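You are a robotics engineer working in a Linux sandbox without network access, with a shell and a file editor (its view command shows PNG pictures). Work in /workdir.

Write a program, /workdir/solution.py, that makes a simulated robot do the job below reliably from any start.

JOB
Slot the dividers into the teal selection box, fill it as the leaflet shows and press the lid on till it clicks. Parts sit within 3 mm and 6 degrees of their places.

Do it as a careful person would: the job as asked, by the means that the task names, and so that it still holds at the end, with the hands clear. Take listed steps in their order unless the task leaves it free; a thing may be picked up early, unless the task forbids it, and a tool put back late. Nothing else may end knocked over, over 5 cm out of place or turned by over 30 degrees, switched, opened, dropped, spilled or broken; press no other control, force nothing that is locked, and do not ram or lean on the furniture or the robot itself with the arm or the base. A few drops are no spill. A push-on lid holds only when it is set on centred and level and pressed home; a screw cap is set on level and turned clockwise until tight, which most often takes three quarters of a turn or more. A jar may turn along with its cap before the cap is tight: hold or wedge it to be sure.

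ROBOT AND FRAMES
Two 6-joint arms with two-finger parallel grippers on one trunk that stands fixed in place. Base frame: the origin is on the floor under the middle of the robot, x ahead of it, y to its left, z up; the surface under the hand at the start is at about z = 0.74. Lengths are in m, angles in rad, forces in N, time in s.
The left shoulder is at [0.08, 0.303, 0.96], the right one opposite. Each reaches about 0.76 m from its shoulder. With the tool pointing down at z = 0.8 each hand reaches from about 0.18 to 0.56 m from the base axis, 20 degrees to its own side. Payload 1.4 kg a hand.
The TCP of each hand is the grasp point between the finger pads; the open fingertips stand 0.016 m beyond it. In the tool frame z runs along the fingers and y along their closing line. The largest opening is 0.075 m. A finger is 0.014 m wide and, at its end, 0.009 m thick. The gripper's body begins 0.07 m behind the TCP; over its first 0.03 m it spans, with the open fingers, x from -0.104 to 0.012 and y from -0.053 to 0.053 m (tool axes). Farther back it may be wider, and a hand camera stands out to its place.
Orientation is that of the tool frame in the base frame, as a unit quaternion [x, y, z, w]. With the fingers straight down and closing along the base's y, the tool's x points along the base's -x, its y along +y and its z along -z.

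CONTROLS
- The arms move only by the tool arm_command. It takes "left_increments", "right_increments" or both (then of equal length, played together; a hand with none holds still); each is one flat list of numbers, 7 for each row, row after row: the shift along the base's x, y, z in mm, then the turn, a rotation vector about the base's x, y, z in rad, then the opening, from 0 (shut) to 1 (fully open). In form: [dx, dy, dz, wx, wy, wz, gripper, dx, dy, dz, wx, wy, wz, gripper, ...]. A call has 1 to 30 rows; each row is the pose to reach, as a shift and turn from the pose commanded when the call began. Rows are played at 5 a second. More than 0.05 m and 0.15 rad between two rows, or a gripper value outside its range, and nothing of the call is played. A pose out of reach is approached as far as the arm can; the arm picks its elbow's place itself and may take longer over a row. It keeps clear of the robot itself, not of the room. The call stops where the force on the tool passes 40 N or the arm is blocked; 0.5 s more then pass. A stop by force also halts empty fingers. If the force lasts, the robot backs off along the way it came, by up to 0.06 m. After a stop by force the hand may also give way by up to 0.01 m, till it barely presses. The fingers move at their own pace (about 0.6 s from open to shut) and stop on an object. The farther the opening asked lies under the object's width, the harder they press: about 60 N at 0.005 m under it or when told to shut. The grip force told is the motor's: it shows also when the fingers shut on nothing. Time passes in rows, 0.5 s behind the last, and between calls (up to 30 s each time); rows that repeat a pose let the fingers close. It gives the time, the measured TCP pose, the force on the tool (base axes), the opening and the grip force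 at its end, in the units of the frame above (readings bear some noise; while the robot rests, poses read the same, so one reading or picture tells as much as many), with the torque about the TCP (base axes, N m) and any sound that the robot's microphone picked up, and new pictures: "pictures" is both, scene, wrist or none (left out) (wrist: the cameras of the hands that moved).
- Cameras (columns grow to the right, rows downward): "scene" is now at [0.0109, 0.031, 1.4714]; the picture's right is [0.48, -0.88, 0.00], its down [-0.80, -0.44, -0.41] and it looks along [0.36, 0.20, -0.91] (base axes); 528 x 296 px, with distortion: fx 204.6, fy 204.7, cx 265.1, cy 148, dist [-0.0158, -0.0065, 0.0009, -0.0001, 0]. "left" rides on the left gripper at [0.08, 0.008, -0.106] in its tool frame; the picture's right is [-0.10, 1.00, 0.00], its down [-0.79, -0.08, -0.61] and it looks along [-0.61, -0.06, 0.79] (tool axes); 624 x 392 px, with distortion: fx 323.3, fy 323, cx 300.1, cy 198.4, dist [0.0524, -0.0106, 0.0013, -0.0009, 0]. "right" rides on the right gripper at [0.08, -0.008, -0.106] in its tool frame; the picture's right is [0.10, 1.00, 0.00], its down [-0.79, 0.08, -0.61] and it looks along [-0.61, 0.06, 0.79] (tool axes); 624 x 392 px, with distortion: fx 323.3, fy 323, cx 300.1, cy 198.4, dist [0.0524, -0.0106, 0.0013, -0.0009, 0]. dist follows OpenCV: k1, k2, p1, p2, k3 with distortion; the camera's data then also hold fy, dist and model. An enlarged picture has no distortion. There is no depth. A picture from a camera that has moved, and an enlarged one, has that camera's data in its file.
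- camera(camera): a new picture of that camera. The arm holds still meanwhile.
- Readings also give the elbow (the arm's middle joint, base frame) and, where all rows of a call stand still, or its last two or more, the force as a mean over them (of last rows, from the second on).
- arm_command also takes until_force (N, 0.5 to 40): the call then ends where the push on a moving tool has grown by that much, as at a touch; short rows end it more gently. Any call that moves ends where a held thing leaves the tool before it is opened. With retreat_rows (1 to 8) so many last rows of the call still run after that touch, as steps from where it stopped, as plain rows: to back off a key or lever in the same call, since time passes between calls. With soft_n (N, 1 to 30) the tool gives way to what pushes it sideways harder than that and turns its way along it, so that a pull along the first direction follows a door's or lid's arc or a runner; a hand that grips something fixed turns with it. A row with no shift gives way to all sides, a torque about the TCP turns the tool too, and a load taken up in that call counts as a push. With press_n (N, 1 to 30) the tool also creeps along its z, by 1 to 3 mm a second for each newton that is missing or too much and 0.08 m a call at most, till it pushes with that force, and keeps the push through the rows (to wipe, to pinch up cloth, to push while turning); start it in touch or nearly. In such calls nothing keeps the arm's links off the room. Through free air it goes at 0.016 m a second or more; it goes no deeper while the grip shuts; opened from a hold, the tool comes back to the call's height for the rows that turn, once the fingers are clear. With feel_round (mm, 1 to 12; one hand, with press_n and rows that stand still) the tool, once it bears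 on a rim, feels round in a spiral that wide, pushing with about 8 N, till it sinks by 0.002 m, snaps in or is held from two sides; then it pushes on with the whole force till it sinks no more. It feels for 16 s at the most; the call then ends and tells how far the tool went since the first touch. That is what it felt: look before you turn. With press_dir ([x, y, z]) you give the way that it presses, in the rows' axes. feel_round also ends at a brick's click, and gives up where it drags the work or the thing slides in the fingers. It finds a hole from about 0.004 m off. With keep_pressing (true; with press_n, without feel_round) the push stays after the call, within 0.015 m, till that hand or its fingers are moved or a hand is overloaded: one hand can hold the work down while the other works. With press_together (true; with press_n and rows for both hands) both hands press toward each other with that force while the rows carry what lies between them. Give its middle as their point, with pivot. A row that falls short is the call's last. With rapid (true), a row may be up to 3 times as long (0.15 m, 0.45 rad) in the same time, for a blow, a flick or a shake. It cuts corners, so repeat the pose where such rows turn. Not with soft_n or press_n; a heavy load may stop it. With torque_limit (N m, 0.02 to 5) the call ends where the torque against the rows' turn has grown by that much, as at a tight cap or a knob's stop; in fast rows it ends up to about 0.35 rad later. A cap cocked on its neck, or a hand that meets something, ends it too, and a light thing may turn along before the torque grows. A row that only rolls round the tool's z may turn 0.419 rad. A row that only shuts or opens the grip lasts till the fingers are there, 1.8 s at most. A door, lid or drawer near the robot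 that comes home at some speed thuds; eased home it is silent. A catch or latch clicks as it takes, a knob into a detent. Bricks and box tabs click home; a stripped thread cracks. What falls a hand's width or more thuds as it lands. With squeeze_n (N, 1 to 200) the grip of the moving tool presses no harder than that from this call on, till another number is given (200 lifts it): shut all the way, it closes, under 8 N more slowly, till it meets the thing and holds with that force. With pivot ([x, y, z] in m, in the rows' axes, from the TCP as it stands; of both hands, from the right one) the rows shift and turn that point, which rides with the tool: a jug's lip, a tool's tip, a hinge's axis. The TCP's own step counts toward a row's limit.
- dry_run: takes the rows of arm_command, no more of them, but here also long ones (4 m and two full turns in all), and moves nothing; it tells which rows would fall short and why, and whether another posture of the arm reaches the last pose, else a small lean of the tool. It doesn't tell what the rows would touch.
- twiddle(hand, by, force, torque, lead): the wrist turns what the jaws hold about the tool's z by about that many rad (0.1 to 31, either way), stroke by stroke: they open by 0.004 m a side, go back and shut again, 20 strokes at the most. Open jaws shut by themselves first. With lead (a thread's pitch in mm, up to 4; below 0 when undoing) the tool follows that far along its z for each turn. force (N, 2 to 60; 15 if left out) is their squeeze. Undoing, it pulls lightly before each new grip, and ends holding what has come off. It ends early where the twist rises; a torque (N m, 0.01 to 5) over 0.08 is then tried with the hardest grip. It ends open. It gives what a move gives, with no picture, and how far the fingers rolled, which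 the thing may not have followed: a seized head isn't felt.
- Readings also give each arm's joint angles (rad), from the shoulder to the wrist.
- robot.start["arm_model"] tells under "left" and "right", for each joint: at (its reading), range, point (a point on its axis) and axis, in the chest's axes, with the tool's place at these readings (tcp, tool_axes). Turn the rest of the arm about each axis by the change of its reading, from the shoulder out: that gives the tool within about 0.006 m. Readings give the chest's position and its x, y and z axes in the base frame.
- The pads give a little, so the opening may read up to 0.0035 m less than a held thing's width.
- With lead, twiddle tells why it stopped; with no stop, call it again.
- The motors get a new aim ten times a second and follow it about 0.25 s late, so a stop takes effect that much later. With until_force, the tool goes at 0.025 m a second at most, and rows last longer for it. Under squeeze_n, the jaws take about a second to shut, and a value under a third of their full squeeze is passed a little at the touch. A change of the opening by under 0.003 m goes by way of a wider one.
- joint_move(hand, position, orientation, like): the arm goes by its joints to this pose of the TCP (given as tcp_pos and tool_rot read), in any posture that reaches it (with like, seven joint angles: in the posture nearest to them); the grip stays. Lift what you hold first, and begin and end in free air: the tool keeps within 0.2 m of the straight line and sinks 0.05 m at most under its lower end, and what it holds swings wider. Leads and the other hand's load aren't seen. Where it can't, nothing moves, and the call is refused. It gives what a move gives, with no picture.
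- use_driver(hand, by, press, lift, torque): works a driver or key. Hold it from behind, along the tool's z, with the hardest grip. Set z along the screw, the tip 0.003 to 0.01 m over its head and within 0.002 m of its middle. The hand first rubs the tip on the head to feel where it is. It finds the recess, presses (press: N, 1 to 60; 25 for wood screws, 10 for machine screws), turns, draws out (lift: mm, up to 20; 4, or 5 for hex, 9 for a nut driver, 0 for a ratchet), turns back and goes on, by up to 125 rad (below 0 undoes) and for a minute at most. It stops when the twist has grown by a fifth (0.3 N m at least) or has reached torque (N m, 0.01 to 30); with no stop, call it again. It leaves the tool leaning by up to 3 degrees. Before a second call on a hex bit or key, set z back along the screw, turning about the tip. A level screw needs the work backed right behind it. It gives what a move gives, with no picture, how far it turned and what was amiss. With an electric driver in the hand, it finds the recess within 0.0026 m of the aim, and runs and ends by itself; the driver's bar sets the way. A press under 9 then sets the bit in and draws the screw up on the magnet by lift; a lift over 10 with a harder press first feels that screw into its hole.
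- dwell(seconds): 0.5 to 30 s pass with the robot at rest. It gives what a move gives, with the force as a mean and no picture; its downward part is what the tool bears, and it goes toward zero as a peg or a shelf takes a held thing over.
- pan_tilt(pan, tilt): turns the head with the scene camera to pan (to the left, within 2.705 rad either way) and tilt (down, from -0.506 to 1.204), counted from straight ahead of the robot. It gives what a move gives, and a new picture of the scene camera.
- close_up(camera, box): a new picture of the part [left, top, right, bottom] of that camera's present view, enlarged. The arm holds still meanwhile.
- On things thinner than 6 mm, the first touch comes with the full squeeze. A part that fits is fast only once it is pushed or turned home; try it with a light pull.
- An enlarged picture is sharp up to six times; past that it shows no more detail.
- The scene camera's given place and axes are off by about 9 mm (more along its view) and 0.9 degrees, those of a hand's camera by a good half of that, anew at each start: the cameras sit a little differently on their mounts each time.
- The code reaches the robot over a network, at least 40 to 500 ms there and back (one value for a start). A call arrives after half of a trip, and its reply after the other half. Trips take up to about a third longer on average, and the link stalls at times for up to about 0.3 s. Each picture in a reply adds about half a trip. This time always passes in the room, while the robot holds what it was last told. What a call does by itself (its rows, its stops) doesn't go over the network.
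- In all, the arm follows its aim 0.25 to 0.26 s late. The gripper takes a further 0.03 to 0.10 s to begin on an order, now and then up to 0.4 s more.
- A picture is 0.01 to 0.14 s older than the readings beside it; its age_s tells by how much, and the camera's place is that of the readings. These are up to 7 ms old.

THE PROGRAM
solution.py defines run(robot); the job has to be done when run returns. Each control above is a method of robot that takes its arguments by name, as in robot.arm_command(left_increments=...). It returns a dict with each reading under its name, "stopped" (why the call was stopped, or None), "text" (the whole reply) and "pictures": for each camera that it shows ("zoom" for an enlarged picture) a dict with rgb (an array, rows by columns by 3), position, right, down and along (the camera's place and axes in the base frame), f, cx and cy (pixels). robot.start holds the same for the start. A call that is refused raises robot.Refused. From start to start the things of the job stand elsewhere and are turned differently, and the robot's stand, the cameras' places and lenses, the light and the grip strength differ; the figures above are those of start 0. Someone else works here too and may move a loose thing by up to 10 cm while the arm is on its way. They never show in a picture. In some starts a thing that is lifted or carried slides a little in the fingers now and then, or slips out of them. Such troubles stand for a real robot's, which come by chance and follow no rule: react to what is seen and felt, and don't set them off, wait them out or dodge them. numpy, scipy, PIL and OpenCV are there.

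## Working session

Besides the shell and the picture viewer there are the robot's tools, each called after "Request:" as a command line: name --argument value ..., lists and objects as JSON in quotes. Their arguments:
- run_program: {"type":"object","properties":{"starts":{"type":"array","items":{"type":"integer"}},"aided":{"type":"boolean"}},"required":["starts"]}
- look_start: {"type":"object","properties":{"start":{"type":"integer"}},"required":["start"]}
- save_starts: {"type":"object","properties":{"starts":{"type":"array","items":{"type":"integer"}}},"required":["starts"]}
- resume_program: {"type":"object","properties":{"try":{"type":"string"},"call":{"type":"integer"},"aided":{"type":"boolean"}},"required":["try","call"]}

Start 0 reads:
clock: 0.0
left_tcp_pos: [0.3362, 0.3437, 0.9901]
left_tool_rot: [0.012, 1.0, -0.001, 0.009]
left_contact_force: [-0.2, 0.7, -0.1]
left_ft_torque: [-0.01, -0.04, -0.01]
left_grip_width: 0.0751
left_finger_force: 0.0
left_joint angles: [-0.134, 0.178, 0.0, 1.59, 1.358, 1.566, -0.159]
left_elbow: [0.1275, 0.3082, 1.2216]
right_tcp_pos: [0.2723, 0.0256, 0.9643]
right_tool_rot: [-0.01, 1.0, 0.003, 0.009]
right_contact_force: [0.0, 0.5, 0.1]
right_ft_torque: [0.04, -0.02, 0.02]
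right_grip_width: 0.0748
right_finger_force: 0.1
right_joint angles: [0.909, 0.559, 0.0, 1.166, 1.4, 1.583, 0.888]
right_elbow: [0.1589, -0.1738, 1.1872]
chest position: [0.0, 0.0001, 0.96]
chest axes: [[1.0, 0.0, 0.0], [0.0, 1.0, 0.0], [0.0, 0.0, 1.0]]
head pan, tilt: [0.499, 1.15]
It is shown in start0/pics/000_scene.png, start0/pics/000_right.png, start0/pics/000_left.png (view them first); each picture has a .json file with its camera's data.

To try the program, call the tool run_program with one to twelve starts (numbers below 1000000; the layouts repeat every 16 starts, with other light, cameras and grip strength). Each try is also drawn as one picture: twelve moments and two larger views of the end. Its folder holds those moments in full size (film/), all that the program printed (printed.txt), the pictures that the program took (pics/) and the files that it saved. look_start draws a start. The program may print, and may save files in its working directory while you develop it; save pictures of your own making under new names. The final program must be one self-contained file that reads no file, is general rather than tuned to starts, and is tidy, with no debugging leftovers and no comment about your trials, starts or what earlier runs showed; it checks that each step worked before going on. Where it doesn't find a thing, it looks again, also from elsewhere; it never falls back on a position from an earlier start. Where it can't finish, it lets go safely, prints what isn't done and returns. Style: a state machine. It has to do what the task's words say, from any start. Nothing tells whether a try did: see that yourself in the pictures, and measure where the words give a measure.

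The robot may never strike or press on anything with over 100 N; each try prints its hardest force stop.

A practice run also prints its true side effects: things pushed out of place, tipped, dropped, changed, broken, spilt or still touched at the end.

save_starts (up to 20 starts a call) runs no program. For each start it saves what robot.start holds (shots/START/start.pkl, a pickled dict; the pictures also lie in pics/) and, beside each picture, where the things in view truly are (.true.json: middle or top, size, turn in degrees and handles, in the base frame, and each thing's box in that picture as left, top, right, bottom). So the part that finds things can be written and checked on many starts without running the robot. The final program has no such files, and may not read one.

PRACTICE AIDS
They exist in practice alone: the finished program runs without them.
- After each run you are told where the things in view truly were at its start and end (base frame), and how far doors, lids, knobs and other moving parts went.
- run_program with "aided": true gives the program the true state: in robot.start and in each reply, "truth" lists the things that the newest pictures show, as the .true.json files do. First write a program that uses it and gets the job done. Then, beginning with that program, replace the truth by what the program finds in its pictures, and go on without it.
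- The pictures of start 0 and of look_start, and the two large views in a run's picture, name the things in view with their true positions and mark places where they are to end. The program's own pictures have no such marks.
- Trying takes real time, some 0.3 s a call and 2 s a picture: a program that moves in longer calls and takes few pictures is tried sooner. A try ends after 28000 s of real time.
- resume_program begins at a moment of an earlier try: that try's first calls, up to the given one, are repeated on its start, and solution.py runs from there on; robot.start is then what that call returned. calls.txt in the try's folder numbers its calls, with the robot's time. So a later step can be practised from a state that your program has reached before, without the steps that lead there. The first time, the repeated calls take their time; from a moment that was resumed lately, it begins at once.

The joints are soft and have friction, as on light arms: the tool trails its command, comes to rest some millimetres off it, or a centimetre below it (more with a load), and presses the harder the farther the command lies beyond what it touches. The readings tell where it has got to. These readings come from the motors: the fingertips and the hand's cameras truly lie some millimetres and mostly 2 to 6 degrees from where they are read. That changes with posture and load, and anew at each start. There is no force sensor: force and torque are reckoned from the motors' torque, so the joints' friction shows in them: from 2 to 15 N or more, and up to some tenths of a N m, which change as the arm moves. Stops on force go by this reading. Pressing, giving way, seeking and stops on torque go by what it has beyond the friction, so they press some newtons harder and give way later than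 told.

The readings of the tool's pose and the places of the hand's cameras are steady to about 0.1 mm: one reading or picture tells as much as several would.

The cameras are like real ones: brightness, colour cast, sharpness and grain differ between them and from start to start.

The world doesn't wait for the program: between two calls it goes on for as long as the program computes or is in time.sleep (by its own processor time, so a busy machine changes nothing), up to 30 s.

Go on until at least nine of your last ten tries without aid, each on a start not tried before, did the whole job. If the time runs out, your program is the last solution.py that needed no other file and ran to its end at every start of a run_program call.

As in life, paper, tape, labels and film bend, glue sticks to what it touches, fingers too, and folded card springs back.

```bash
cd /workdir; ls -laR . | head -50; nproc; free -g; python3 -c "import cv2, scipy, numpy; print(cv2.__version__, scipy.__version__, numpy.__version__)"
```

```text
.:
total 16
drwxr-xr-x  4 agent agent 4096 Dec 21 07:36 .
drwxr-xr-x 22 root  root  4096 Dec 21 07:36 ..
drwxr-xr-x  2 agent agent 4096 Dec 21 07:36 pics
drwxr-xr-x  3 agent agent 4096 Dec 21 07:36 start0

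./pics:
total 8
drwxr-xr-x 2 agent agent 4096 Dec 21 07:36 .
drwxr-xr-x 4 agent agent 4096 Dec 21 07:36 ..

./start0:
total 12
drwxr-xr-x 3 agent agent 4096 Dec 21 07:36 .
drwxr-xr-x 4 agent agent 4096 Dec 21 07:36 ..
drwxr-xr-x 2 agent agent 4096 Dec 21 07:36 pics

./start0/pics:
total 776
drwxr-xr-x 2 agent agent   4096 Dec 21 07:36 .
drwxr-xr-x 3 agent agent   4096 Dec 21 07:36 ..
-rw-r--r-- 1 agent agent    279 Jan  1  1970 000_left.json
-rw-r--r-- 1 agent agent 278278 Jan  1  1970 000_left.png
-rw-r--r-- 1 agent agent    276 Jan  1  1970 000_right.json
-rw-r--r-- 1 agent agent 291790 Jan  1  1970 000_right.png
-rw-r--r-- 1 agent agent    277 Jan  1  1970 000_scene.json
-rw-r--r-- 1 agent agent 197959 Jan  1  1970 000_scene.png
2
               total        used        free      shared  buff/cache   available
Mem:               3           0           3           0           0           3
Swap:              0           0           0
4.12.0 1.16.1 2.3.5
```

View /workdir/start0/pics/000_scene.png

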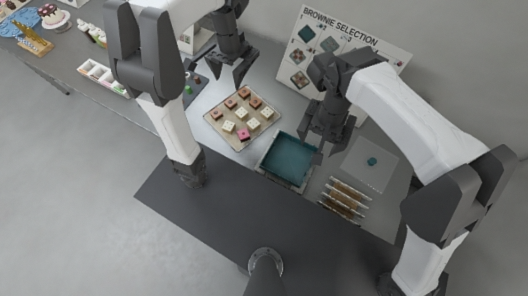

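View /workdir/start0/pics/000_right.png

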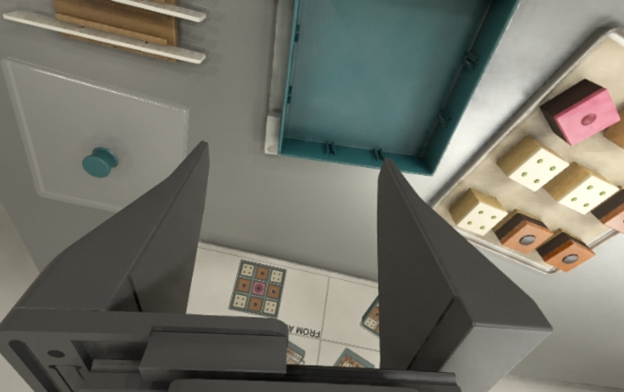

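View /workdir/start0/pics/000_left.png

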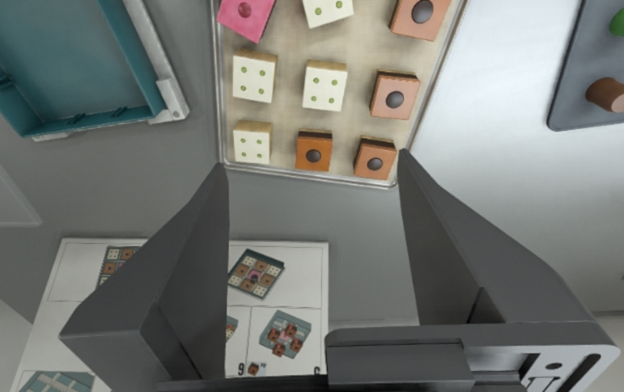

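Request:
look_start --start 0

```text
clock: 0.0
left_tcp_pos: [0.3362, 0.3437, 0.9901]
left_tool_rot: [0.012, 1.0, -0.001, 0.009]
left_contact_force: [-0.2, 0.7, -0.1]
left_ft_torque: [-0.01, -0.04, -0.01]
left_grip_width: 0.0751
left_finger_force: 0.0
left_joint angles: [-0.134, 0.178, 0.0, 1.59, 1.358, 1.566, -0.159]
left_elbow: [0.1275, 0.3082, 1.2216]
right_tcp_pos: [0.2723, 0.0256, 0.9643]
right_tool_rot: [-0.01, 1.0, 0.003, 0.009]
right_contact_force: [0.0, 0.5, 0.1]
right_ft_torque: [0.04, -0.02, 0.02]
right_grip_width: 0.0748
right_finger_force: 0.1
right_joint angles: [0.909, 0.559, 0.0, 1.166, 1.4, 1.583, 0.888]
right_elbow: [0.1589, -0.1738, 1.1872]
chest position: [0.0, 0.0001, 0.96]
chest axes: [[1.0, 0.0, 0.0], [0.0, 1.0, 0.0], [0.0, 0.0, 1.0]]
head pan, tilt: [0.499, 1.15]
pictures: runs/001_start0/pics/000_scene.png, runs/001_start0/pics/000_right.png, runs/001_start0/pics/000_left.png
```

Request:
save_starts --starts '[0,1,2,3,4,5,6,7,8,9,10,11,12,13,14,15]'

```text
shots/0: start.pkl, 
shots/1: start.pkl, pics/000_scene.true.json, pics/000_right.true.json, pics/000_left.true.json
shots/2: start.pkl, pics/000_scene.true.json, pics/000_right.true.json, pics/000_left.true.json
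shots/3: start.pkl, 
shots/4: start.pkl, pics/000_scene.true.json, pics/000_right.true.json, pics/000_left.true.json
shots/5: start.pkl, pics/000_scene.true.json, pics/000_right.true.json, pics/000_left.true.json
shots/6: start.pkl, pics/000_scene.true.json, pics/000_right.true.json, pics/000_left.true.json
shots/7: start.pkl, 
shots/8: start.pkl, pics/000_scene.true.json, pics/000_right.true.json, pics/000_left.true.json
shots/9: start.pkl, 
shots/10: start.pkl, pics/000_scene.true.json, pics/000_right.true.json, pics/000_left.true.json
shots/11: start.pkl, pics/000_scene.true.json, pics/000_right.true.json, pics/000_left.true.json
shots/12: start.pkl, 
shots/13: start.pkl, 
shots/14: start.pkl, 
shots/15: start.pkl, 
```

```bash
cd /workdir; cat start0/pics/*.json
```

```text
{"position": [0.2553, 0.3545, 1.0928], "right": [0.1208, 0.9926, -0.0013], "down": [0.7738, -0.0933, 0.6265], "along": [0.6218, -0.0767, -0.7794], "f": 323.3, "cx": 300.1, "cy": 198.4, "fy": 323.0, "dist": [0.0524, -0.0106, 0.0013, -0.0009, 0], "model": "radial", "age_s": 0.037}{"position": [0.1914, 0.0165, 1.0698], "right": [-0.1182, 0.993, 0.0024], "down": [0.7733, 0.0905, 0.6275], "along": [0.6229, 0.0761, -0.7786], "f": 323.3, "cx": 300.1, "cy": 198.4, "fy": 323.0, "dist": [0.0524, -0.0106, 0.0013, -0.0009, 0], "model": "radial", "age_s": 0.018}{"position": [0.0109, 0.031, 1.4714], "right": [0.4782, -0.8782, 0.0], "down": [-0.8017, -0.4366, -0.4082], "along": [0.3585, 0.1952, -0.9129], "f": 204.6, "cx": 265.1, "cy": 148.0, "fy": 204.7, "dist": [-0.0158, -0.0065, 0.0009, -0.0001, 0], "model": "radial", "age_s": 0.049}
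```

```bash
cd /workdir; find . -type f | head -150; cat shots/1/pics/000_scene.true.json
```

```text
./shots/3/start.pkl
./shots/3/pics/000_scene.png
./shots/3/pics/000_left.json
./shots/3/pics/000_left.png
./shots/3/pics/000_scene.json
./shots/3/pics/000_right.png
./shots/3/pics/000_right.json
./shots/8/start.pkl
./shots/8/pics/000_scene.png
./shots/8/pics/000_left.json
./shots/8/pics/000_left.png
./shots/8/pics/000_scene.json
./shots/8/pics/000_scene.true.json
./shots/8/pics/000_right.true.json
./shots/8/pics/000_right.png
./shots/8/pics/000_left.true.json
./shots/8/pics/000_right.json
./shots/5/start.pkl
./shots/5/pics/000_scene.png
./shots/5/pics/000_left.json
./shots/5/pics/000_left.png
./shots/5/pics/000_scene.json
./shots/5/pics/000_scene.true.json
./shots/5/pics/000_right.true.json
./shots/5/pics/000_right.png
./shots/5/pics/000_left.true.json
./shots/5/pics/000_right.json
./shots/9/start.pkl
./shots/9/pics/000_scene.png
./shots/9/pics/000_left.json
./shots/9/pics/000_left.png
./shots/9/pics/000_scene.json
./shots/9/pics/000_right.png
./shots/9/pics/000_right.json
./shots/2/start.pkl
./shots/2/pics/000_scene.png
./shots/2/pics/000_left.json
./shots/2/pics/000_left.png
./shots/2/pics/000_scene.json
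./shots/2/pics/000_scene.true.json
./shots/2/pics/000_right.true.json
./shots/2/pics/000_right.png
./shots/2/pics/000_left.true.json
./shots/2/pics/000_right.json
./shots/11/start.pkl
./shots/11/pics/000_scene.png
./shots/11/pics/000_left.json
./shots/11/pics/000_left.png
./shots/11/pics/000_scene.json
./shots/11/pics/000_scene.true.json
./shots/11/pics/000_right.true.json
./shots/11/pics/000_right.png
./shots/11/pics/000_left.true.json
./shots/11/pics/000_right.json
./shots/13/start.pkl
./shots/13/pics/000_scene.png
./shots/13/pics/000_left.json
./shots/13/pics/000_left.png
./shots/13/pics/000_scene.json
./shots/13/pics/000_right.png
./shots/13/pics/000_right.json
./shots/6/start.pkl
./shots/6/pics/000_scene.png
./shots/6/pics/000_left.json
./shots/6/pics/000_left.png
./shots/6/pics/000_scene.json
./shots/6/pics/000_scene.true.json
./shots/6/pics/000_right.true.json
./shots/6/pics/000_right.png
./shots/6/pics/000_left.true.json
./shots/6/pics/000_right.json
./shots/14/start.pkl
./shots/14/pics/000_scene.png
./shots/14/pics/000_left.json
./shots/14/pics/000_left.png
./shots/14/pics/000_scene.json
./shots/14/pics/000_right.png
./shots/14/pics/000_right.json
./shots/7/start.pkl
./shots/7/pics/000_scene.png
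./shots/7/pics/000_left.json
./shots/7/pics/000_left.png
./shots/7/pics/000_scene.json
./shots/7/pics/000_right.png
./shots/7/pics/000_right.json
./shots/0/start.pkl
./shots/0/pics/000_scene.png
./shots/0/pics/000_left.json
./shots/0/pics/000_left.png
./shots/0/pics/000_scene.json
./shots/0/pics/000_right.png
./shots/0/pics/000_right.json
./shots/10/start.pkl
./shots/10/pics/000_scene.png
./shots/10/pics/000_left.json
./shots/10/pics/000_left.png
./shots/10/pics/000_scene.json
./shots/10/pics/000_scene.true.json
./shots/10/pics/000_right.true.json
./shots/10/pics/000_right.png
./shots/10/pics/000_left.true.json
./shots/10/pics/000_right.json
./shots/15/start.pkl
./shots/15/pics/000_scene.png
./shots/15/pics/000_left.json
./shots/15/pics/000_left.png
./shots/15/pics/000_scene.json
./shots/15/pics/000_right.png
./shots/15/pics/000_right.json
./shots/12/start.pkl
./shots/12/pics/000_scene.png
./shots/12/pics/000_left.json
./shots/12/pics/000_left.png
./shots/12/pics/000_scene.json
./shots/12/pics/000_right.png
./shots/12/pics/000_right.json
./shots/4/start.pkl
./shots/4/pics/000_scene.png
./shots/4/pics/000_left.json
./shots/4/pics/000_left.png
./shots/4/pics/000_scene.json
./shots/4/pics/000_scene.true.json
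./shots/4/pics/000_right.true.json
./shots/4/pics/000_right.png
./shots/4/pics/000_left.true.json
./shots/4/pics/000_right.json
./shots/1/start.pkl
./shots/1/pics/000_scene.png
./shots/1/pics/000_left.json
./shots/1/pics/000_left.png
./shots/1/pics/000_scene.json
./shots/1/pics/000_scene.true.json
./shots/1/pics/000_right.true.json
./shots/1/pics/000_right.png
./shots/1/pics/000_left.true.json
./shots/1/pics/000_right.json
./start0/pics/000_scene.png
./start0/pics/000_left.json
./start0/pics/000_left.png
./start0/pics/000_scene.json
./start0/pics/000_right.png
./start0/pics/000_right.json
./runs/001_start0/pics/000_scene.png
./runs/001_start0/pics/000_left.json
./runs/001_start0/pics/000_left.png
./runs/001_start0/pics/000_scene.json
./runs/001_start0/pics/000_right.png
./runs/001_start0/pics/000_right.json
{"time_s": 0.0, "things": [{"name": "cream divider", "centre": [0.285, -0.28, 0.759], "size": [0.155, 0.003, 0.022], "yaw": -89.0, "tilt": 0, "foot_top_z": [0.748, 0.77], "box": [336, 239, 390, 244]}, {"name": "cream divider", "centre": [0.318, -0.279, 0.759], "size": [0.155, 0.003, 0.022], "yaw": -89.0, "tilt": 0, "foot_top_z": [0.748, 0.77], "box": [334, 228, 388, 233]}, {"name": "cream divider", "centre": [0.351, -0.279, 0.759], "size": [0.155, 0.003, 0.022], "yaw": -89.0, "tilt": 180, "foot_top_z": [0.748, 0.77], "box": [333, 217, 384, 223]}, {"name": "cream divider", "centre": [0.384, -0.278, 0.759], "size": [0.155, 0.003, 0.022], "yaw": -89.0, "tilt": 180, "foot_top_z": [0.748, 0.77], "box": [339, 208, 382, 213]}, {"name": "raspberry brownie", "centre": [0.369, 0.183, 0.759], "size": [0.04, 0.04, 0.03], "yaw": -102.0, "tilt": 0, "foot_top_z": [0.744, 0.774], "box": [204, 198, 221, 216]}, {"name": "toffee brownie", "centre": [0.407, 0.32, 0.759], "size": [0.04, 0.04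, 0.03], "yaw": -109.0, "tilt": 0, "foot_top_z": [0.744, 0.774], "box": [164, 185, 183, 203]}, {"name": "toffee brownie", "centre": [0.474, 0.29, 0.759], "size": [0.04, 0.04, 0.03], "yaw": -138.0, "tilt": 0, "foot_top_z": [0.744, 0.774], "box": [180, 168, 197, 186]}, {"name": "toffee brownie", "centre": [0.553, 0.28, 0.759], "size": [0.04, 0.04, 0.03], "yaw": -107.0, "tilt": 0, "foot_top_z": [0.744, 0.774], "box": [188, 151, 204, 166]}, {"name": "toffee brownie", "centre": [0.535, 0.212, 0.759], "size": [0.04, 0.04, 0.03], "yaw": -102.0, "tilt": 0, "foot_top_z": [0.744, 0.774], "box": [206, 157, 221, 171]}, {"name": "pistachio blondie", "centre": [0.388, 0.252, 0.759], "size": [0.04, 0.04, 0.03], "yaw": -109.0, "tilt": 0, "foot_top_z": [0.744, 0.774], "box": [183, 191, 202, 209]}, {"name": "pistachio blondie", "centre": [0.461, 0.232, 0.759], "size": [0.04, 0.04, 0.03], "yaw": -104.0, "tilt": 0, "foot_top_z": [0.744, 0.774], "box": [195, 173, 212, 189]}, {"name": "pistachio blondie", "centre": [0.443, 0.163, 0.759], "size": [0.04, 0.04, 0.03], "yaw": -107.0, "tilt": 0, "foot_top_z": [0.744, 0.774], "box": [214, 178, 231, 195]}, {"name": "pistachio blondie", "centre": [0.516, 0.143, 0.759], "size": [0.04, 0.04, 0.03], "yaw": -102.0, "tilt": 0, "foot_top_z": [0.744, 0.774], "box": [224, 162, 239, 177]}, {"name": "clear lid", "centre": [0.52, -0.245, 0.756], "size": [0.169, 0.169, 0.033], "yaw": -165.0, "tilt": 0, "foot_top_z": [0.74, 0.773], "box": [317, 153, 372, 199]}, {"name": "pink tip cover", "centre": [0.346, 0.51, 0.761], "size": [0.025, 0.025, 0.033], "yaw": -90.0, "tilt": 0, "foot_top_z": [0.744, 0.777], "box": [105, 202, 117, 213]}, {"name": "teal selection box", "centre": [0.39, -0.015, 0.765], "size": [0.162, 0.162, 0.039], "yaw": -90.0, "tilt": 0, "foot_top_z":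 [0.746, 0.785], "box": [246, 177, 301, 231]}]}
```

View /workdir/runs/001_start0/pics/000_scene.png

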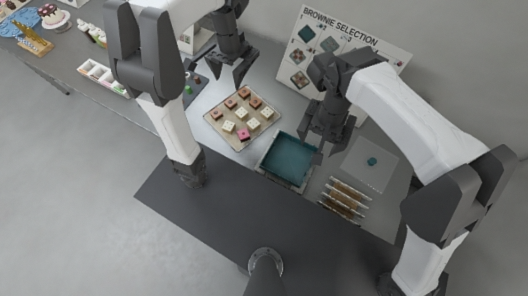

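```bash
cd /workdir; mkdir -p w; cat > w/m.py <<'E'
import cv2, numpy as np
ims=[]
for i in range(16):
    im=cv2.imread(f'shots/{i}/pics/000_scene.png'); cv2.putText(im,str(i),(5,25),0,0.9,(0,0,255),2); ims.append(im)
for k in range(2):
    rows=[np.hstack(ims[k*8+r*2:k*8+r*2+2]) for r in range(4)]
    cv2.imwrite(f'w/ov{k}.png',cv2.resize(np.vstack(rows),None,fx=1.4,fy=1.4,interpolation=cv2.INTER_CUBIC))
E
python3 w/m.py; python3 - <<'E'
import pickle, json, glob
d=pickle.load(open('/workdir/shots/1/start.pkl','rb'))
for k,v in d.items():
    if k=='pictures':
        for kk,vv in v.items(): print(kk,{a:(b if a!='rgb' else b.shape) for a,b in vv.items()})
    else: print(k,':',v)
for s in [1,2,4,5,6,8,10,11]:
    t=json.load(open(f'/workdir/shots/{s}/pics/000_scene.true.json'))
    print(s)
    for x in t['things']:
        print('   ',x['name'],x['centre'],x['size'],x['yaw'],x['tilt'],x['foot_top_z'], {k:v for k,v in x.items() if k not in('name','centre','size','yaw','tilt','foot_top_z','box')} or '')
E
```

```text
stopped : None
text : clock: 0.0
left_tcp_pos: [0.2564, 0.4722, 0.9594]
left_tool_rot: [-0.007, 1.0, -0.001, -0.005]
left_contact_force: [1.0, 0.1, 0.3]
left_ft_torque: [0.0, 0.03, 0.0]
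left_grip_width: 0.0752
left_finger_force: 0.0
left_joint angles: [-0.62, 0.103, 0.0, 1.799, 1.248, 1.576, -0.606]
left_elbow: [0.0973, 0.3238, 1.2258]
right_tcp_pos: [0.3183, -0.0961, 0.9652]
right_tool_rot: [-0.008, 1.0, 0.012, 0.003]
right_contact_force: [-0.3, 0.1, -0.4]
right_ft_torque: [0.02, -0.03, 0.01]
right_grip_width: 0.0749
right_finger_force: 0.1
right_joint angles: [0.586, 0.342, 0.0, 1.482, 1.3, 1.553, 0.571]
right_elbow: [0.1494, -0.24, 1.2089]
chest position: [-0.0, -0.0, 0.9601]
chest axes: [[1.0, 0.0, 0.0], [0.0, 1.0, 0.0], [0.0, 0.0, 1.0]]
head pan, tilt: [0.072, 0.913]
clock : 0.0
left_tcp_pos : [0.2564, 0.4722, 0.9594]
left_tool_rot : [-0.007, 1.0, -0.001, -0.005]
left_contact_force : [1.0, 0.1, 0.3]
left_ft_torque : [0.0, 0.03, 0.0]
left_grip_width : 0.0752
left_finger_force : 0.0
left_joint angles : [-0.62, 0.103, 0.0, 1.799, 1.248, 1.576, -0.606]
left_elbow : [0.0973, 0.3238, 1.2258]
right_tcp_pos : [0.3183, -0.0961, 0.9652]
right_tool_rot : [-0.008, 1.0, 0.012, 0.003]
right_contact_force : [-0.3, 0.1, -0.4]
right_ft_torque : [0.02, -0.03, 0.01]
right_grip_width : 0.0749
right_finger_force : 0.1
right_joint angles : [0.586, 0.342, 0.0, 1.482, 1.3, 1.553, 0.571]
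right_elbow : [0.1494, -0.24, 1.2089]
chest position : [-0.0, -0.0, 0.9601]
chest axes : [[1.0, 0.0, 0.0], [0.0, 1.0, 0.0], [0.0, 0.0, 1.0]]
head pan, tilt : [0.072, 0.913]
scene {'position': array([0.0364, 0.0059, 1.489 ]), 'right': array([ 0.0717, -0.9974,  0.    ]), 'down': array([-0.7887, -0.0567, -0.6121]), 'along': array([ 0.6105,  0.0439, -0.7908]), 'f': 241.6, 'cx': 265.1, 'cy': 148.0, 'fy': 241.7, 'dist': array([-0.0158, -0.0065,  0.0009, -0.0001,  0.    ]), 'model': 'radial', 'age_s': 0.029, 'rgb': (296, 528, 3)}
right {'position': array([ 0.239 , -0.1083,  1.0715]), 'right': array([-0.113 ,  0.9933,  0.0247]), 'down': array([0.7824, 0.0736, 0.6185]), 'along': array([ 0.6125,  0.0891, -0.7855]), 'f': 323.3, 'cx': 300.1, 'cy': 198.4, 'fy': 323.0, 'dist': array([ 0.0524, -0.0106,  0.0013, -0.0009,  0.    ]), 'model': 'radial', 'age_s': 0.027, 'rgb': (392, 624, 3)}
left {'position': array([0.1782, 0.478 , 1.0648]), 'right': array([ 0.0832,  0.9966, -0.0021]), 'down': array([ 0.7943, -0.0651,  0.604 ]), 'along': array([ 0.6018, -0.0518, -0.797 ]), 'f': 323.3, 'cx': 300.1, 'cy': 198.4, 'fy': 323.0, 'dist': array([ 0.0524, -0.0106,  0.0013, -0.0009,  0.    ]), 'model': 'radial', 'age_s': 0.03, 'rgb': (392, 624, 3)}
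arm_model : {'left': {'at': [-0.62046, 0.10332, 0.0, 1.79996, 1.24843, 1.57603, -0.60563], 'range': [[-2.58309, 3.01942], [-1.53589, 2.05949], [0.0, 0.0], [0.03491, 3.05433], [-1.53589, 1.53589], [0.03491, 3.10669], [-2.05949, 2.05949]], 'point': [[0.06, 0.3, -0.0409], [0.0763, 0.3116, 0.0], [0.0763, 0.3116, 0.0], [0.0984, 0.3274, 0.2626], [0.3028, 0.4735, 0.2394], [0.3343, 0.496, 0.165], [0.3018, 0.473, 0.1301]], 'axis': [[0.0, 0.0, -1.0], [-0.5814, 0.8136, 0.0], [0.0, 0.0, 0.0], [-0.5814, 0.8136, 0.0], [-0.5814, 0.8136, 0.0], [0.8136, 0.5814, -0.01], [0.0112, 0.0015, 0.9999]], 'slides': [False, False, False, False, False, False, False], 'tcp': [0.2563, 0.4721, -0.0004], 'tool_axes': [[-0.9998, -0.0147, 0.0112], [-0.0147, 0.9999, -0.0014], [-0.0112, -0.0015, -0.9999]]}, 'right': {'at': [0.58695, 0.34191, 0.0, 1.48144, 1.30027, 1.55264, 0.5716], 'range': [[-2.58309, 3.01942], [-1.53589, 2.05949], [0.0, 0.0], [0.03491, 3.05433], [-1.53589, 1.53589], [0.03491, 3.10669], [-2.05949, 2.05949]], 'point': [[0.06, -0.3, -0.0409], [0.0766, -0.2889, 0.0], [0.0766, -0.2889, 0.0], [0.1503, -0.2399, 0.2487], [0.3603, -0.1002, 0.2456], [0.3943, -0.0776, 0.1723], [0.3616, -0.0986, 0.1363]], 'axis': [[0.0, 0.0, 1.0], [-0.5538, 0.8326, 0.0], [0.0, 0.0, 0.0], [-0.5538, 0.8326, 0.0], [-0.5538, 0.8326, 0.0], [-0.8325, -0.5537, -0.018], [0.005, 0.0251, -0.9997]], 'slides': [False, False, False, False, False, False, False], 'tcp': [0.3183, -0.096, 0.0052], 'tool_axes': [[-0.9999, -0.0155, -0.0054], [-0.0157, 0.9996, 0.025], [0.005, 0.0251, -0.9997]]}}
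1
    cream divider [0.285, -0.28, 0.759] [0.155, 0.003, 0.022] -89.0 0 [0.748, 0.77] 
    cream divider [0.318, -0.279, 0.759] [0.155, 0.003, 0.022] -89.0 0 [0.748, 0.77] 
    cream divider [0.351, -0.279, 0.759] [0.155, 0.003, 0.022] -89.0 180 [0.748, 0.77] 
    cream divider [0.384, -0.278, 0.759] [0.155, 0.003, 0.022] -89.0 180 [0.748, 0.77] 
    raspberry brownie [0.369, 0.183, 0.759] [0.04, 0.04, 0.03] -102.0 0 [0.744, 0.774] 
    toffee brownie [0.407, 0.32, 0.759] [0.04, 0.04, 0.03] -109.0 0 [0.744, 0.774] 
    toffee brownie [0.474, 0.29, 0.759] [0.04, 0.04, 0.03] -138.0 0 [0.744, 0.774] 
    toffee brownie [0.553, 0.28, 0.759] [0.04, 0.04, 0.03] -107.0 0 [0.744, 0.774] 
    toffee brownie [0.535, 0.212, 0.759] [0.04, 0.04, 0.03] -102.0 0 [0.744, 0.774] 
    pistachio blondie [0.388, 0.252, 0.759] [0.04, 0.04, 0.03] -109.0 0 [0.744, 0.774] 
    pistachio blondie [0.461, 0.232, 0.759] [0.04, 0.04, 0.03] -104.0 0 [0.744, 0.774] 
    pistachio blondie [0.443, 0.163, 0.759] [0.04, 0.04, 0.03] -107.0 0 [0.744, 0.774] 
    pistachio blondie [0.516, 0.143, 0.759] [0.04, 0.04, 0.03] -102.0 0 [0.744, 0.774] 
    clear lid [0.52, -0.245, 0.756] [0.169, 0.169, 0.033] -165.0 0 [0.74, 0.773] 
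    pink tip cover [0.346, 0.51, 0.761] [0.025, 0.025, 0.033] -90.0 0 [0.744, 0.777] 
    teal selection box [0.39, -0.015, 0.765] [0.162, 0.162, 0.039] -90.0 0 [0.746, 0.785] 
2
    cream divider [0.233, -0.203, 0.759] [0.155, 0.003, 0.022] -77.0 0 [0.748, 0.77] 
    cream divider [0.266, -0.195, 0.759] [0.155, 0.003, 0.022] -77.0 0 [0.748, 0.77] 
    cream divider [0.298, -0.188, 0.759] [0.155, 0.003, 0.022] -77.0 180 [0.748, 0.77] 
    cream divider [0.33, -0.18, 0.759] [0.155, 0.003, 0.022] -77.0 180 [0.748, 0.77] 
    raspberry brownie [0.301, 0.283, 0.759] [0.04, 0.04, 0.03] 165.0 0 [0.744, 0.774] 
    toffee brownie [0.344, 0.434, 0.759] [0.04, 0.04, 0.03] -114.0 0 [0.744, 0.774] 
    toffee brownie [0.415, 0.408, 0.759] [0.04, 0.04, 0.03] -109.0 0 [0.744, 0.774] 
    toffee brownie [0.487, 0.381, 0.759] [0.04, 0.04, 0.03] -112.0 0 [0.744, 0.774] 
    toffee brownie [0.462, 0.315, 0.759] [0.04, 0.04, 0.03] -107.0 0 [0.744, 0.774] 
    pistachio blondie [0.307, 0.356, 0.759] [0.04, 0.04, 0.03] -74.0 0 [0.744, 0.774] 
    pistachio blondie [0.396, 0.353, 0.759] [0.04, 0.04, 0.03] 171.0 0 [0.744, 0.774] 
    pistachio blondie [0.366, 0.274, 0.759] [0.04, 0.04, 0.03] -112.0 0 [0.744, 0.774] 
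    pistachio blondie [0.438, 0.248, 0.759] [0.04, 0.04, 0.03] -107.0 0 [0.744, 0.774] 
    clear lid [0.463, -0.215, 0.756] [0.169, 0.169, 0.033] 5.0 0 [0.74, 0.773] 
    teal selection box [0.34, 0.035, 0.765] [0.162, 0.162, 0.039] -90.0 0 [0.746, 0.785] 
    brownie tray [0.391, 0.341, 0.745] [0.23, 0.25, 0.011] -110.0 0 [0.74, 0.751] 
4
    cream divider [0.302, -0.12, 0.759] [0.155, 0.003, 0.022] -96.0 0 [0.748, 0.77] 
    cream divider [0.334, -0.124, 0.759] [0.155, 0.003, 0.022] -96.0 0 [0.748, 0.77] 
    cream divider [0.367, -0.127, 0.759] [0.155, 0.003, 0.022] -96.0 180 [0.748, 0.77] 
    cream divider [0.4, -0.13, 0.759] [0.155, 0.003, 0.022] -96.0 180 [0.748, 0.77] 
    raspberry brownie [0.385, 0.324, 0.759] [0.04, 0.04, 0.03] 85.0 0 [0.744, 0.774] 
    toffee brownie [0.34, 0.46, 0.759] [0.04, 0.04, 0.03] 152.0 0 [0.744, 0.774] 
    toffee brownie [0.421, 0.482, 0.759] [0.04, 0.04, 0.03] -84.0 0 [0.744, 0.774] 
    toffee brownie [0.507, 0.471, 0.759] [0.04, 0.04, 0.03] -86.0 0 [0.744, 0.774] 
    toffee brownie [0.515, 0.4, 0.759] [0.04, 0.04, 0.03] -81.0 0 [0.744, 0.774] 
    pistachio blondie [0.363, 0.385, 0.759] [0.04, 0.04, 0.03] -88.0 0 [0.744, 0.774] 
    pistachio blondie [0.442, 0.419, 0.759] [0.04, 0.04, 0.03] -22.0 0 [0.744, 0.774] 
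    pistachio blondie [0.446, 0.322, 0.759] [0.04, 0.04, 0.03] -86.0 0 [0.744, 0.774] 
    pistachio blondie [0.522, 0.33, 0.759] [0.04, 0.04, 0.03] -81.0 0 [0.744, 0.774] 
    clear lid [0.551, -0.167, 0.756] [0.169, 0.169, 0.033] -96.0 0 [0.74, 0.773] 
    teal selection box [0.39, 0.085, 0.765] [0.162, 0.162, 0.039] -90.0 0 [0.746, 0.785] 
    divider rack [0.351, -0.125, 0.748] [0.1, 0.124, 0.016] -96.0 0 [0.74, 0.756] 
5
    cream divider [0.289, -0.148, 0.759] [0.155, 0.003, 0.022] -91.0 0 [0.748, 0.77] 
    cream divider [0.322, -0.149, 0.759] [0.155, 0.003, 0.022] -91.0 0 [0.748, 0.77] 
    cream divider [0.355, -0.149, 0.759] [0.155, 0.003, 0.022] -91.0 180 [0.748, 0.77] 
    cream divider [0.388, -0.15, 0.759] [0.155, 0.003, 0.022] -91.0 180 [0.748, 0.77] 
    raspberry brownie [0.339, 0.28, 0.759] [0.04, 0.04, 0.03] -81.0 0 [0.744, 0.774] 
    toffee brownie [0.324, 0.422, 0.759] [0.04, 0.04, 0.03] -88.0 0 [0.744, 0.774] 
    toffee brownie [0.399, 0.43, 0.759] [0.04, 0.04, 0.03] -83.0 0 [0.744, 0.774] 
    toffee brownie [0.475, 0.438, 0.759] [0.04, 0.04, 0.03] -86.0 0 [0.744, 0.774] 
    toffee brownie [0.482, 0.367, 0.759] [0.04, 0.04, 0.03] -81.0 0 [0.744, 0.774] 
    pistachio blondie [0.345, 0.351, 0.759] [0.04, 0.04, 0.03] 169.0 0 [0.744, 0.774] 
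    pistachio blondie [0.407, 0.359, 0.759] [0.04, 0.04, 0.03] -83.0 0 [0.744, 0.774] 
    pistachio blondie [0.414, 0.288, 0.759] [0.04, 0.04, 0.03] -86.0 0 [0.744, 0.774] 
    pistachio blondie [0.49, 0.296, 0.759] [0.04, 0.04, 0.03] -81.0 0 [0.744, 0.774] 
    clear lid [0.537, -0.149, 0.756] [0.169, 0.169, 0.033] -159.0 0 [0.74, 0.773] 
    brownie tray [0.407, 0.359, 0.745] [0.23, 0.25, 0.011] -84.0 0 [0.74, 0.751] 
    divider rack [0.338, -0.149, 0.748] [0.1, 0.124, 0.016] -91.0 0 [0.74, 0.756] 
6
    cream divider [0.309, -0.319, 0.759] [0.155, 0.003, 0.022] -85.0 0 [0.748, 0.77] 
    cream divider [0.341, -0.316, 0.759] [0.155, 0.003, 0.022] -85.0 0 [0.748, 0.77] 
    cream divider [0.374, -0.313, 0.759] [0.155, 0.003, 0.022] -85.0 180 [0.748, 0.77] 
    cream divider [0.407, -0.31, 0.759] [0.155, 0.003, 0.022] -85.0 180 [0.748, 0.77] 
    raspberry brownie [0.374, 0.093, 0.759] [0.04, 0.04, 0.03] -65.0 0 [0.744, 0.774] 
    toffee brownie [0.32, 0.225, 0.759] [0.04, 0.04, 0.03] -72.0 0 [0.744, 0.774] 
    toffee brownie [0.391, 0.254, 0.759] [0.04, 0.04, 0.03] -67.0 0 [0.744, 0.774] 
    toffee brownie [0.461, 0.282, 0.759] [0.04, 0.04, 0.03] -70.0 0 [0.744, 0.774] 
    toffee brownie [0.507, 0.221, 0.759] [0.04, 0.04, 0.03] 102.0 0 [0.744, 0.774] 
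    pistachio blondie [0.347, 0.159, 0.759] [0.04, 0.04, 0.03] -72.0 0 [0.744, 0.774] 
    pistachio blondie [0.418, 0.188, 0.759] [0.04, 0.04, 0.03] -67.0 0 [0.744, 0.774] 
    pistachio blondie [0.444, 0.122, 0.759] [0.04, 0.04, 0.03] -70.0 0 [0.744, 0.774] 
    pistachio blondie [0.515, 0.151, 0.759] [0.04, 0.04, 0.03] -65.0 0 [0.744, 0.774] 
    clear lid [0.525, -0.36, 0.756] [0.169, 0.169, 0.033] -90.0 0 [0.74, 0.773] 
    teal selection box [0.39, -0.115, 0.765] [0.162, 0.162, 0.039] -90.0 0 [0.746, 0.785] 
    divider rack [0.358, -0.314, 0.748] [0.1, 0.124, 0.016] -85.0 0 [0.74, 0.756] 
8
    cream divider [0.209, -0.256, 0.759] [0.155, 0.003, 0.022] -89.0 0 [0.748, 0.77] 
    cream divider [0.242, -0.255, 0.759] [0.155, 0.003, 0.022] -89.0 0 [0.748, 0.77] 
    cream divider [0.275, -0.255, 0.759] [0.155, 0.003, 0.022] -89.0 180 [0.748, 0.77] 
    cream divider [0.308, -0.254, 0.759] [0.155, 0.003, 0.022] -89.0 180 [0.748, 0.77] 
    raspberry brownie [0.325, 0.152, 0.759] [0.04, 0.04, 0.03] -92.0 0 [0.744, 0.774] 
    toffee brownie [0.349, 0.277, 0.759] [0.04, 0.04, 0.03] 94.0 0 [0.744, 0.774] 
    toffee brownie [0.413, 0.287, 0.759] [0.04, 0.04, 0.03] -94.0 0 [0.744, 0.774] 
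    toffee brownie [0.504, 0.29, 0.759] [0.04, 0.04, 0.03] 147.0 0 [0.744, 0.774] 
    toffee brownie [0.483, 0.21, 0.759] [0.04, 0.04, 0.03] -92.0 0 [0.744, 0.774] 
    pistachio blondie [0.308, 0.219, 0.759] [0.04, 0.04, 0.03] 3.0 0 [0.744, 0.774] 
    pistachio blondie [0.407, 0.216, 0.759] [0.04, 0.04, 0.03] -94.0 0 [0.744, 0.774] 
    pistachio blondie [0.409, 0.131, 0.759] [0.04, 0.04, 0.03] 13.0 0 [0.744, 0.774] 
    pistachio blondie [0.477, 0.139, 0.759] [0.04, 0.04, 0.03] -92.0 0 [0.744, 0.774] 
    clear lid [0.461, -0.258, 0.756] [0.169, 0.169, 0.033] -86.0 0 [0.74, 0.773] 
    teal selection box [0.29, -0.015, 0.765] [0.162, 0.162, 0.039] -90.0 0 [0.746, 0.785] 
    brownie tray [0.407, 0.216, 0.745] [0.23, 0.25, 0.011] -95.0 0 [0.74, 0.751] 
10
    cream divider [0.29, -0.237, 0.759] [0.155, 0.003, 0.022] -94.0 0 [0.748, 0.77] 
    cream divider [0.323, -0.239, 0.759] [0.155, 0.003, 0.022] -94.0 0 [0.748, 0.77] 
    cream divider [0.356, -0.241, 0.759] [0.155, 0.003, 0.022] -94.0 180 [0.748, 0.77] 
    cream divider [0.389, -0.244, 0.759] [0.155, 0.003, 0.022] -94.0 180 [0.748, 0.77] 
    raspberry brownie [0.391, 0.245, 0.759] [0.04, 0.04, 0.03] -73.0 0 [0.744, 0.774] 
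    toffee brownie [0.322, 0.392, 0.759] [0.04, 0.04, 0.03] -74.0 0 [0.744, 0.774] 
    toffee brownie [0.394, 0.418, 0.759] [0.04, 0.04, 0.03] -69.0 0 [0.744, 0.774] 
    toffee brownie [0.483, 0.446, 0.759] [0.04, 0.04, 0.03] 51.0 0 [0.744, 0.774] 
    toffee brownie [0.497, 0.372, 0.759] [0.04, 0.04, 0.03] -58.0 0 [0.744, 0.774] 
    pistachio blondie [0.346, 0.325, 0.759] [0.04, 0.04, 0.03] -74.0 0 [0.744, 0.774] 
    pistachio blondie [0.418, 0.351, 0.759] [0.04, 0.04, 0.03] -69.0 0 [0.744, 0.774] 
    pistachio blondie [0.442, 0.284, 0.759] [0.04, 0.04, 0.03] -72.0 0 [0.744, 0.774] 
    pistachio blondie [0.513, 0.309, 0.759] [0.04, 0.04, 0.03] -67.0 0 [0.744, 0.774] 
    clear lid [0.515, -0.195, 0.756] [0.169, 0.169, 0.033] -89.0 0 [0.74, 0.773] 
    pink tip cover [0.346, 0.56, 0.761] [0.025, 0.025, 0.033] -90.0 0 [0.744, 0.777] 
    white screw ring [0.346, 0.62, 0.753] [0.034, 0.034, 0.018] -90.0 0 [0.744, 0.762] 
11
    cream divider [0.293, -0.303, 0.759] [0.155, 0.003, 0.022] -77.0 0 [0.748, 0.77] 
    cream divider [0.325, -0.296, 0.759] [0.155, 0.003, 0.022] -77.0 0 [0.748, 0.77] 
    cream divider [0.358, -0.288, 0.759] [0.155, 0.003, 0.022] -77.0 180 [0.748, 0.77] 
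    cream divider [0.39, -0.281, 0.759] [0.155, 0.003, 0.022] -77.0 180 [0.748, 0.77] 
    raspberry brownie [0.39, 0.164, 0.759] [0.04, 0.04, 0.03] -85.0 0 [0.744, 0.774] 
    toffee brownie [0.386, 0.306, 0.759] [0.04, 0.04, 0.03] -92.0 0 [0.744, 0.774] 
    toffee brownie [0.449, 0.298, 0.759] [0.04, 0.04, 0.03] -20.0 0 [0.744, 0.774] 
    toffee brownie [0.537, 0.324, 0.759] [0.04, 0.04, 0.03] -151.0 0 [0.744, 0.774] 
    toffee brownie [0.522, 0.237, 0.759] [0.04, 0.04, 0.03] 169.0 0 [0.744, 0.774] 
    pistachio blondie [0.388, 0.235, 0.759] [0.04, 0.04, 0.03] -92.0 0 [0.744, 0.774] 
    pistachio blondie [0.464, 0.237, 0.759] [0.04, 0.04, 0.03] -87.0 0 [0.744, 0.774] 
    pistachio blondie [0.475, 0.159, 0.759] [0.04, 0.04, 0.03] -92.0 0 [0.744, 0.774] 
    pistachio blondie [0.542, 0.169, 0.759] [0.04, 0.04, 0.03] -85.0 0 [0.744, 0.774] 
    clear lid [0.518, -0.321, 0.756] [0.169, 0.169, 0.033] -89.0 0 [0.74, 0.773] 
    pink tip cover [0.346, 0.46, 0.761] [0.025, 0.025, 0.033] -90.0 0 [0.744, 0.777] 
    white screw ring [0.346, 0.52, 0.753] [0.034, 0.034, 0.018] -90.0 0 [0.744, 0.762] 
```

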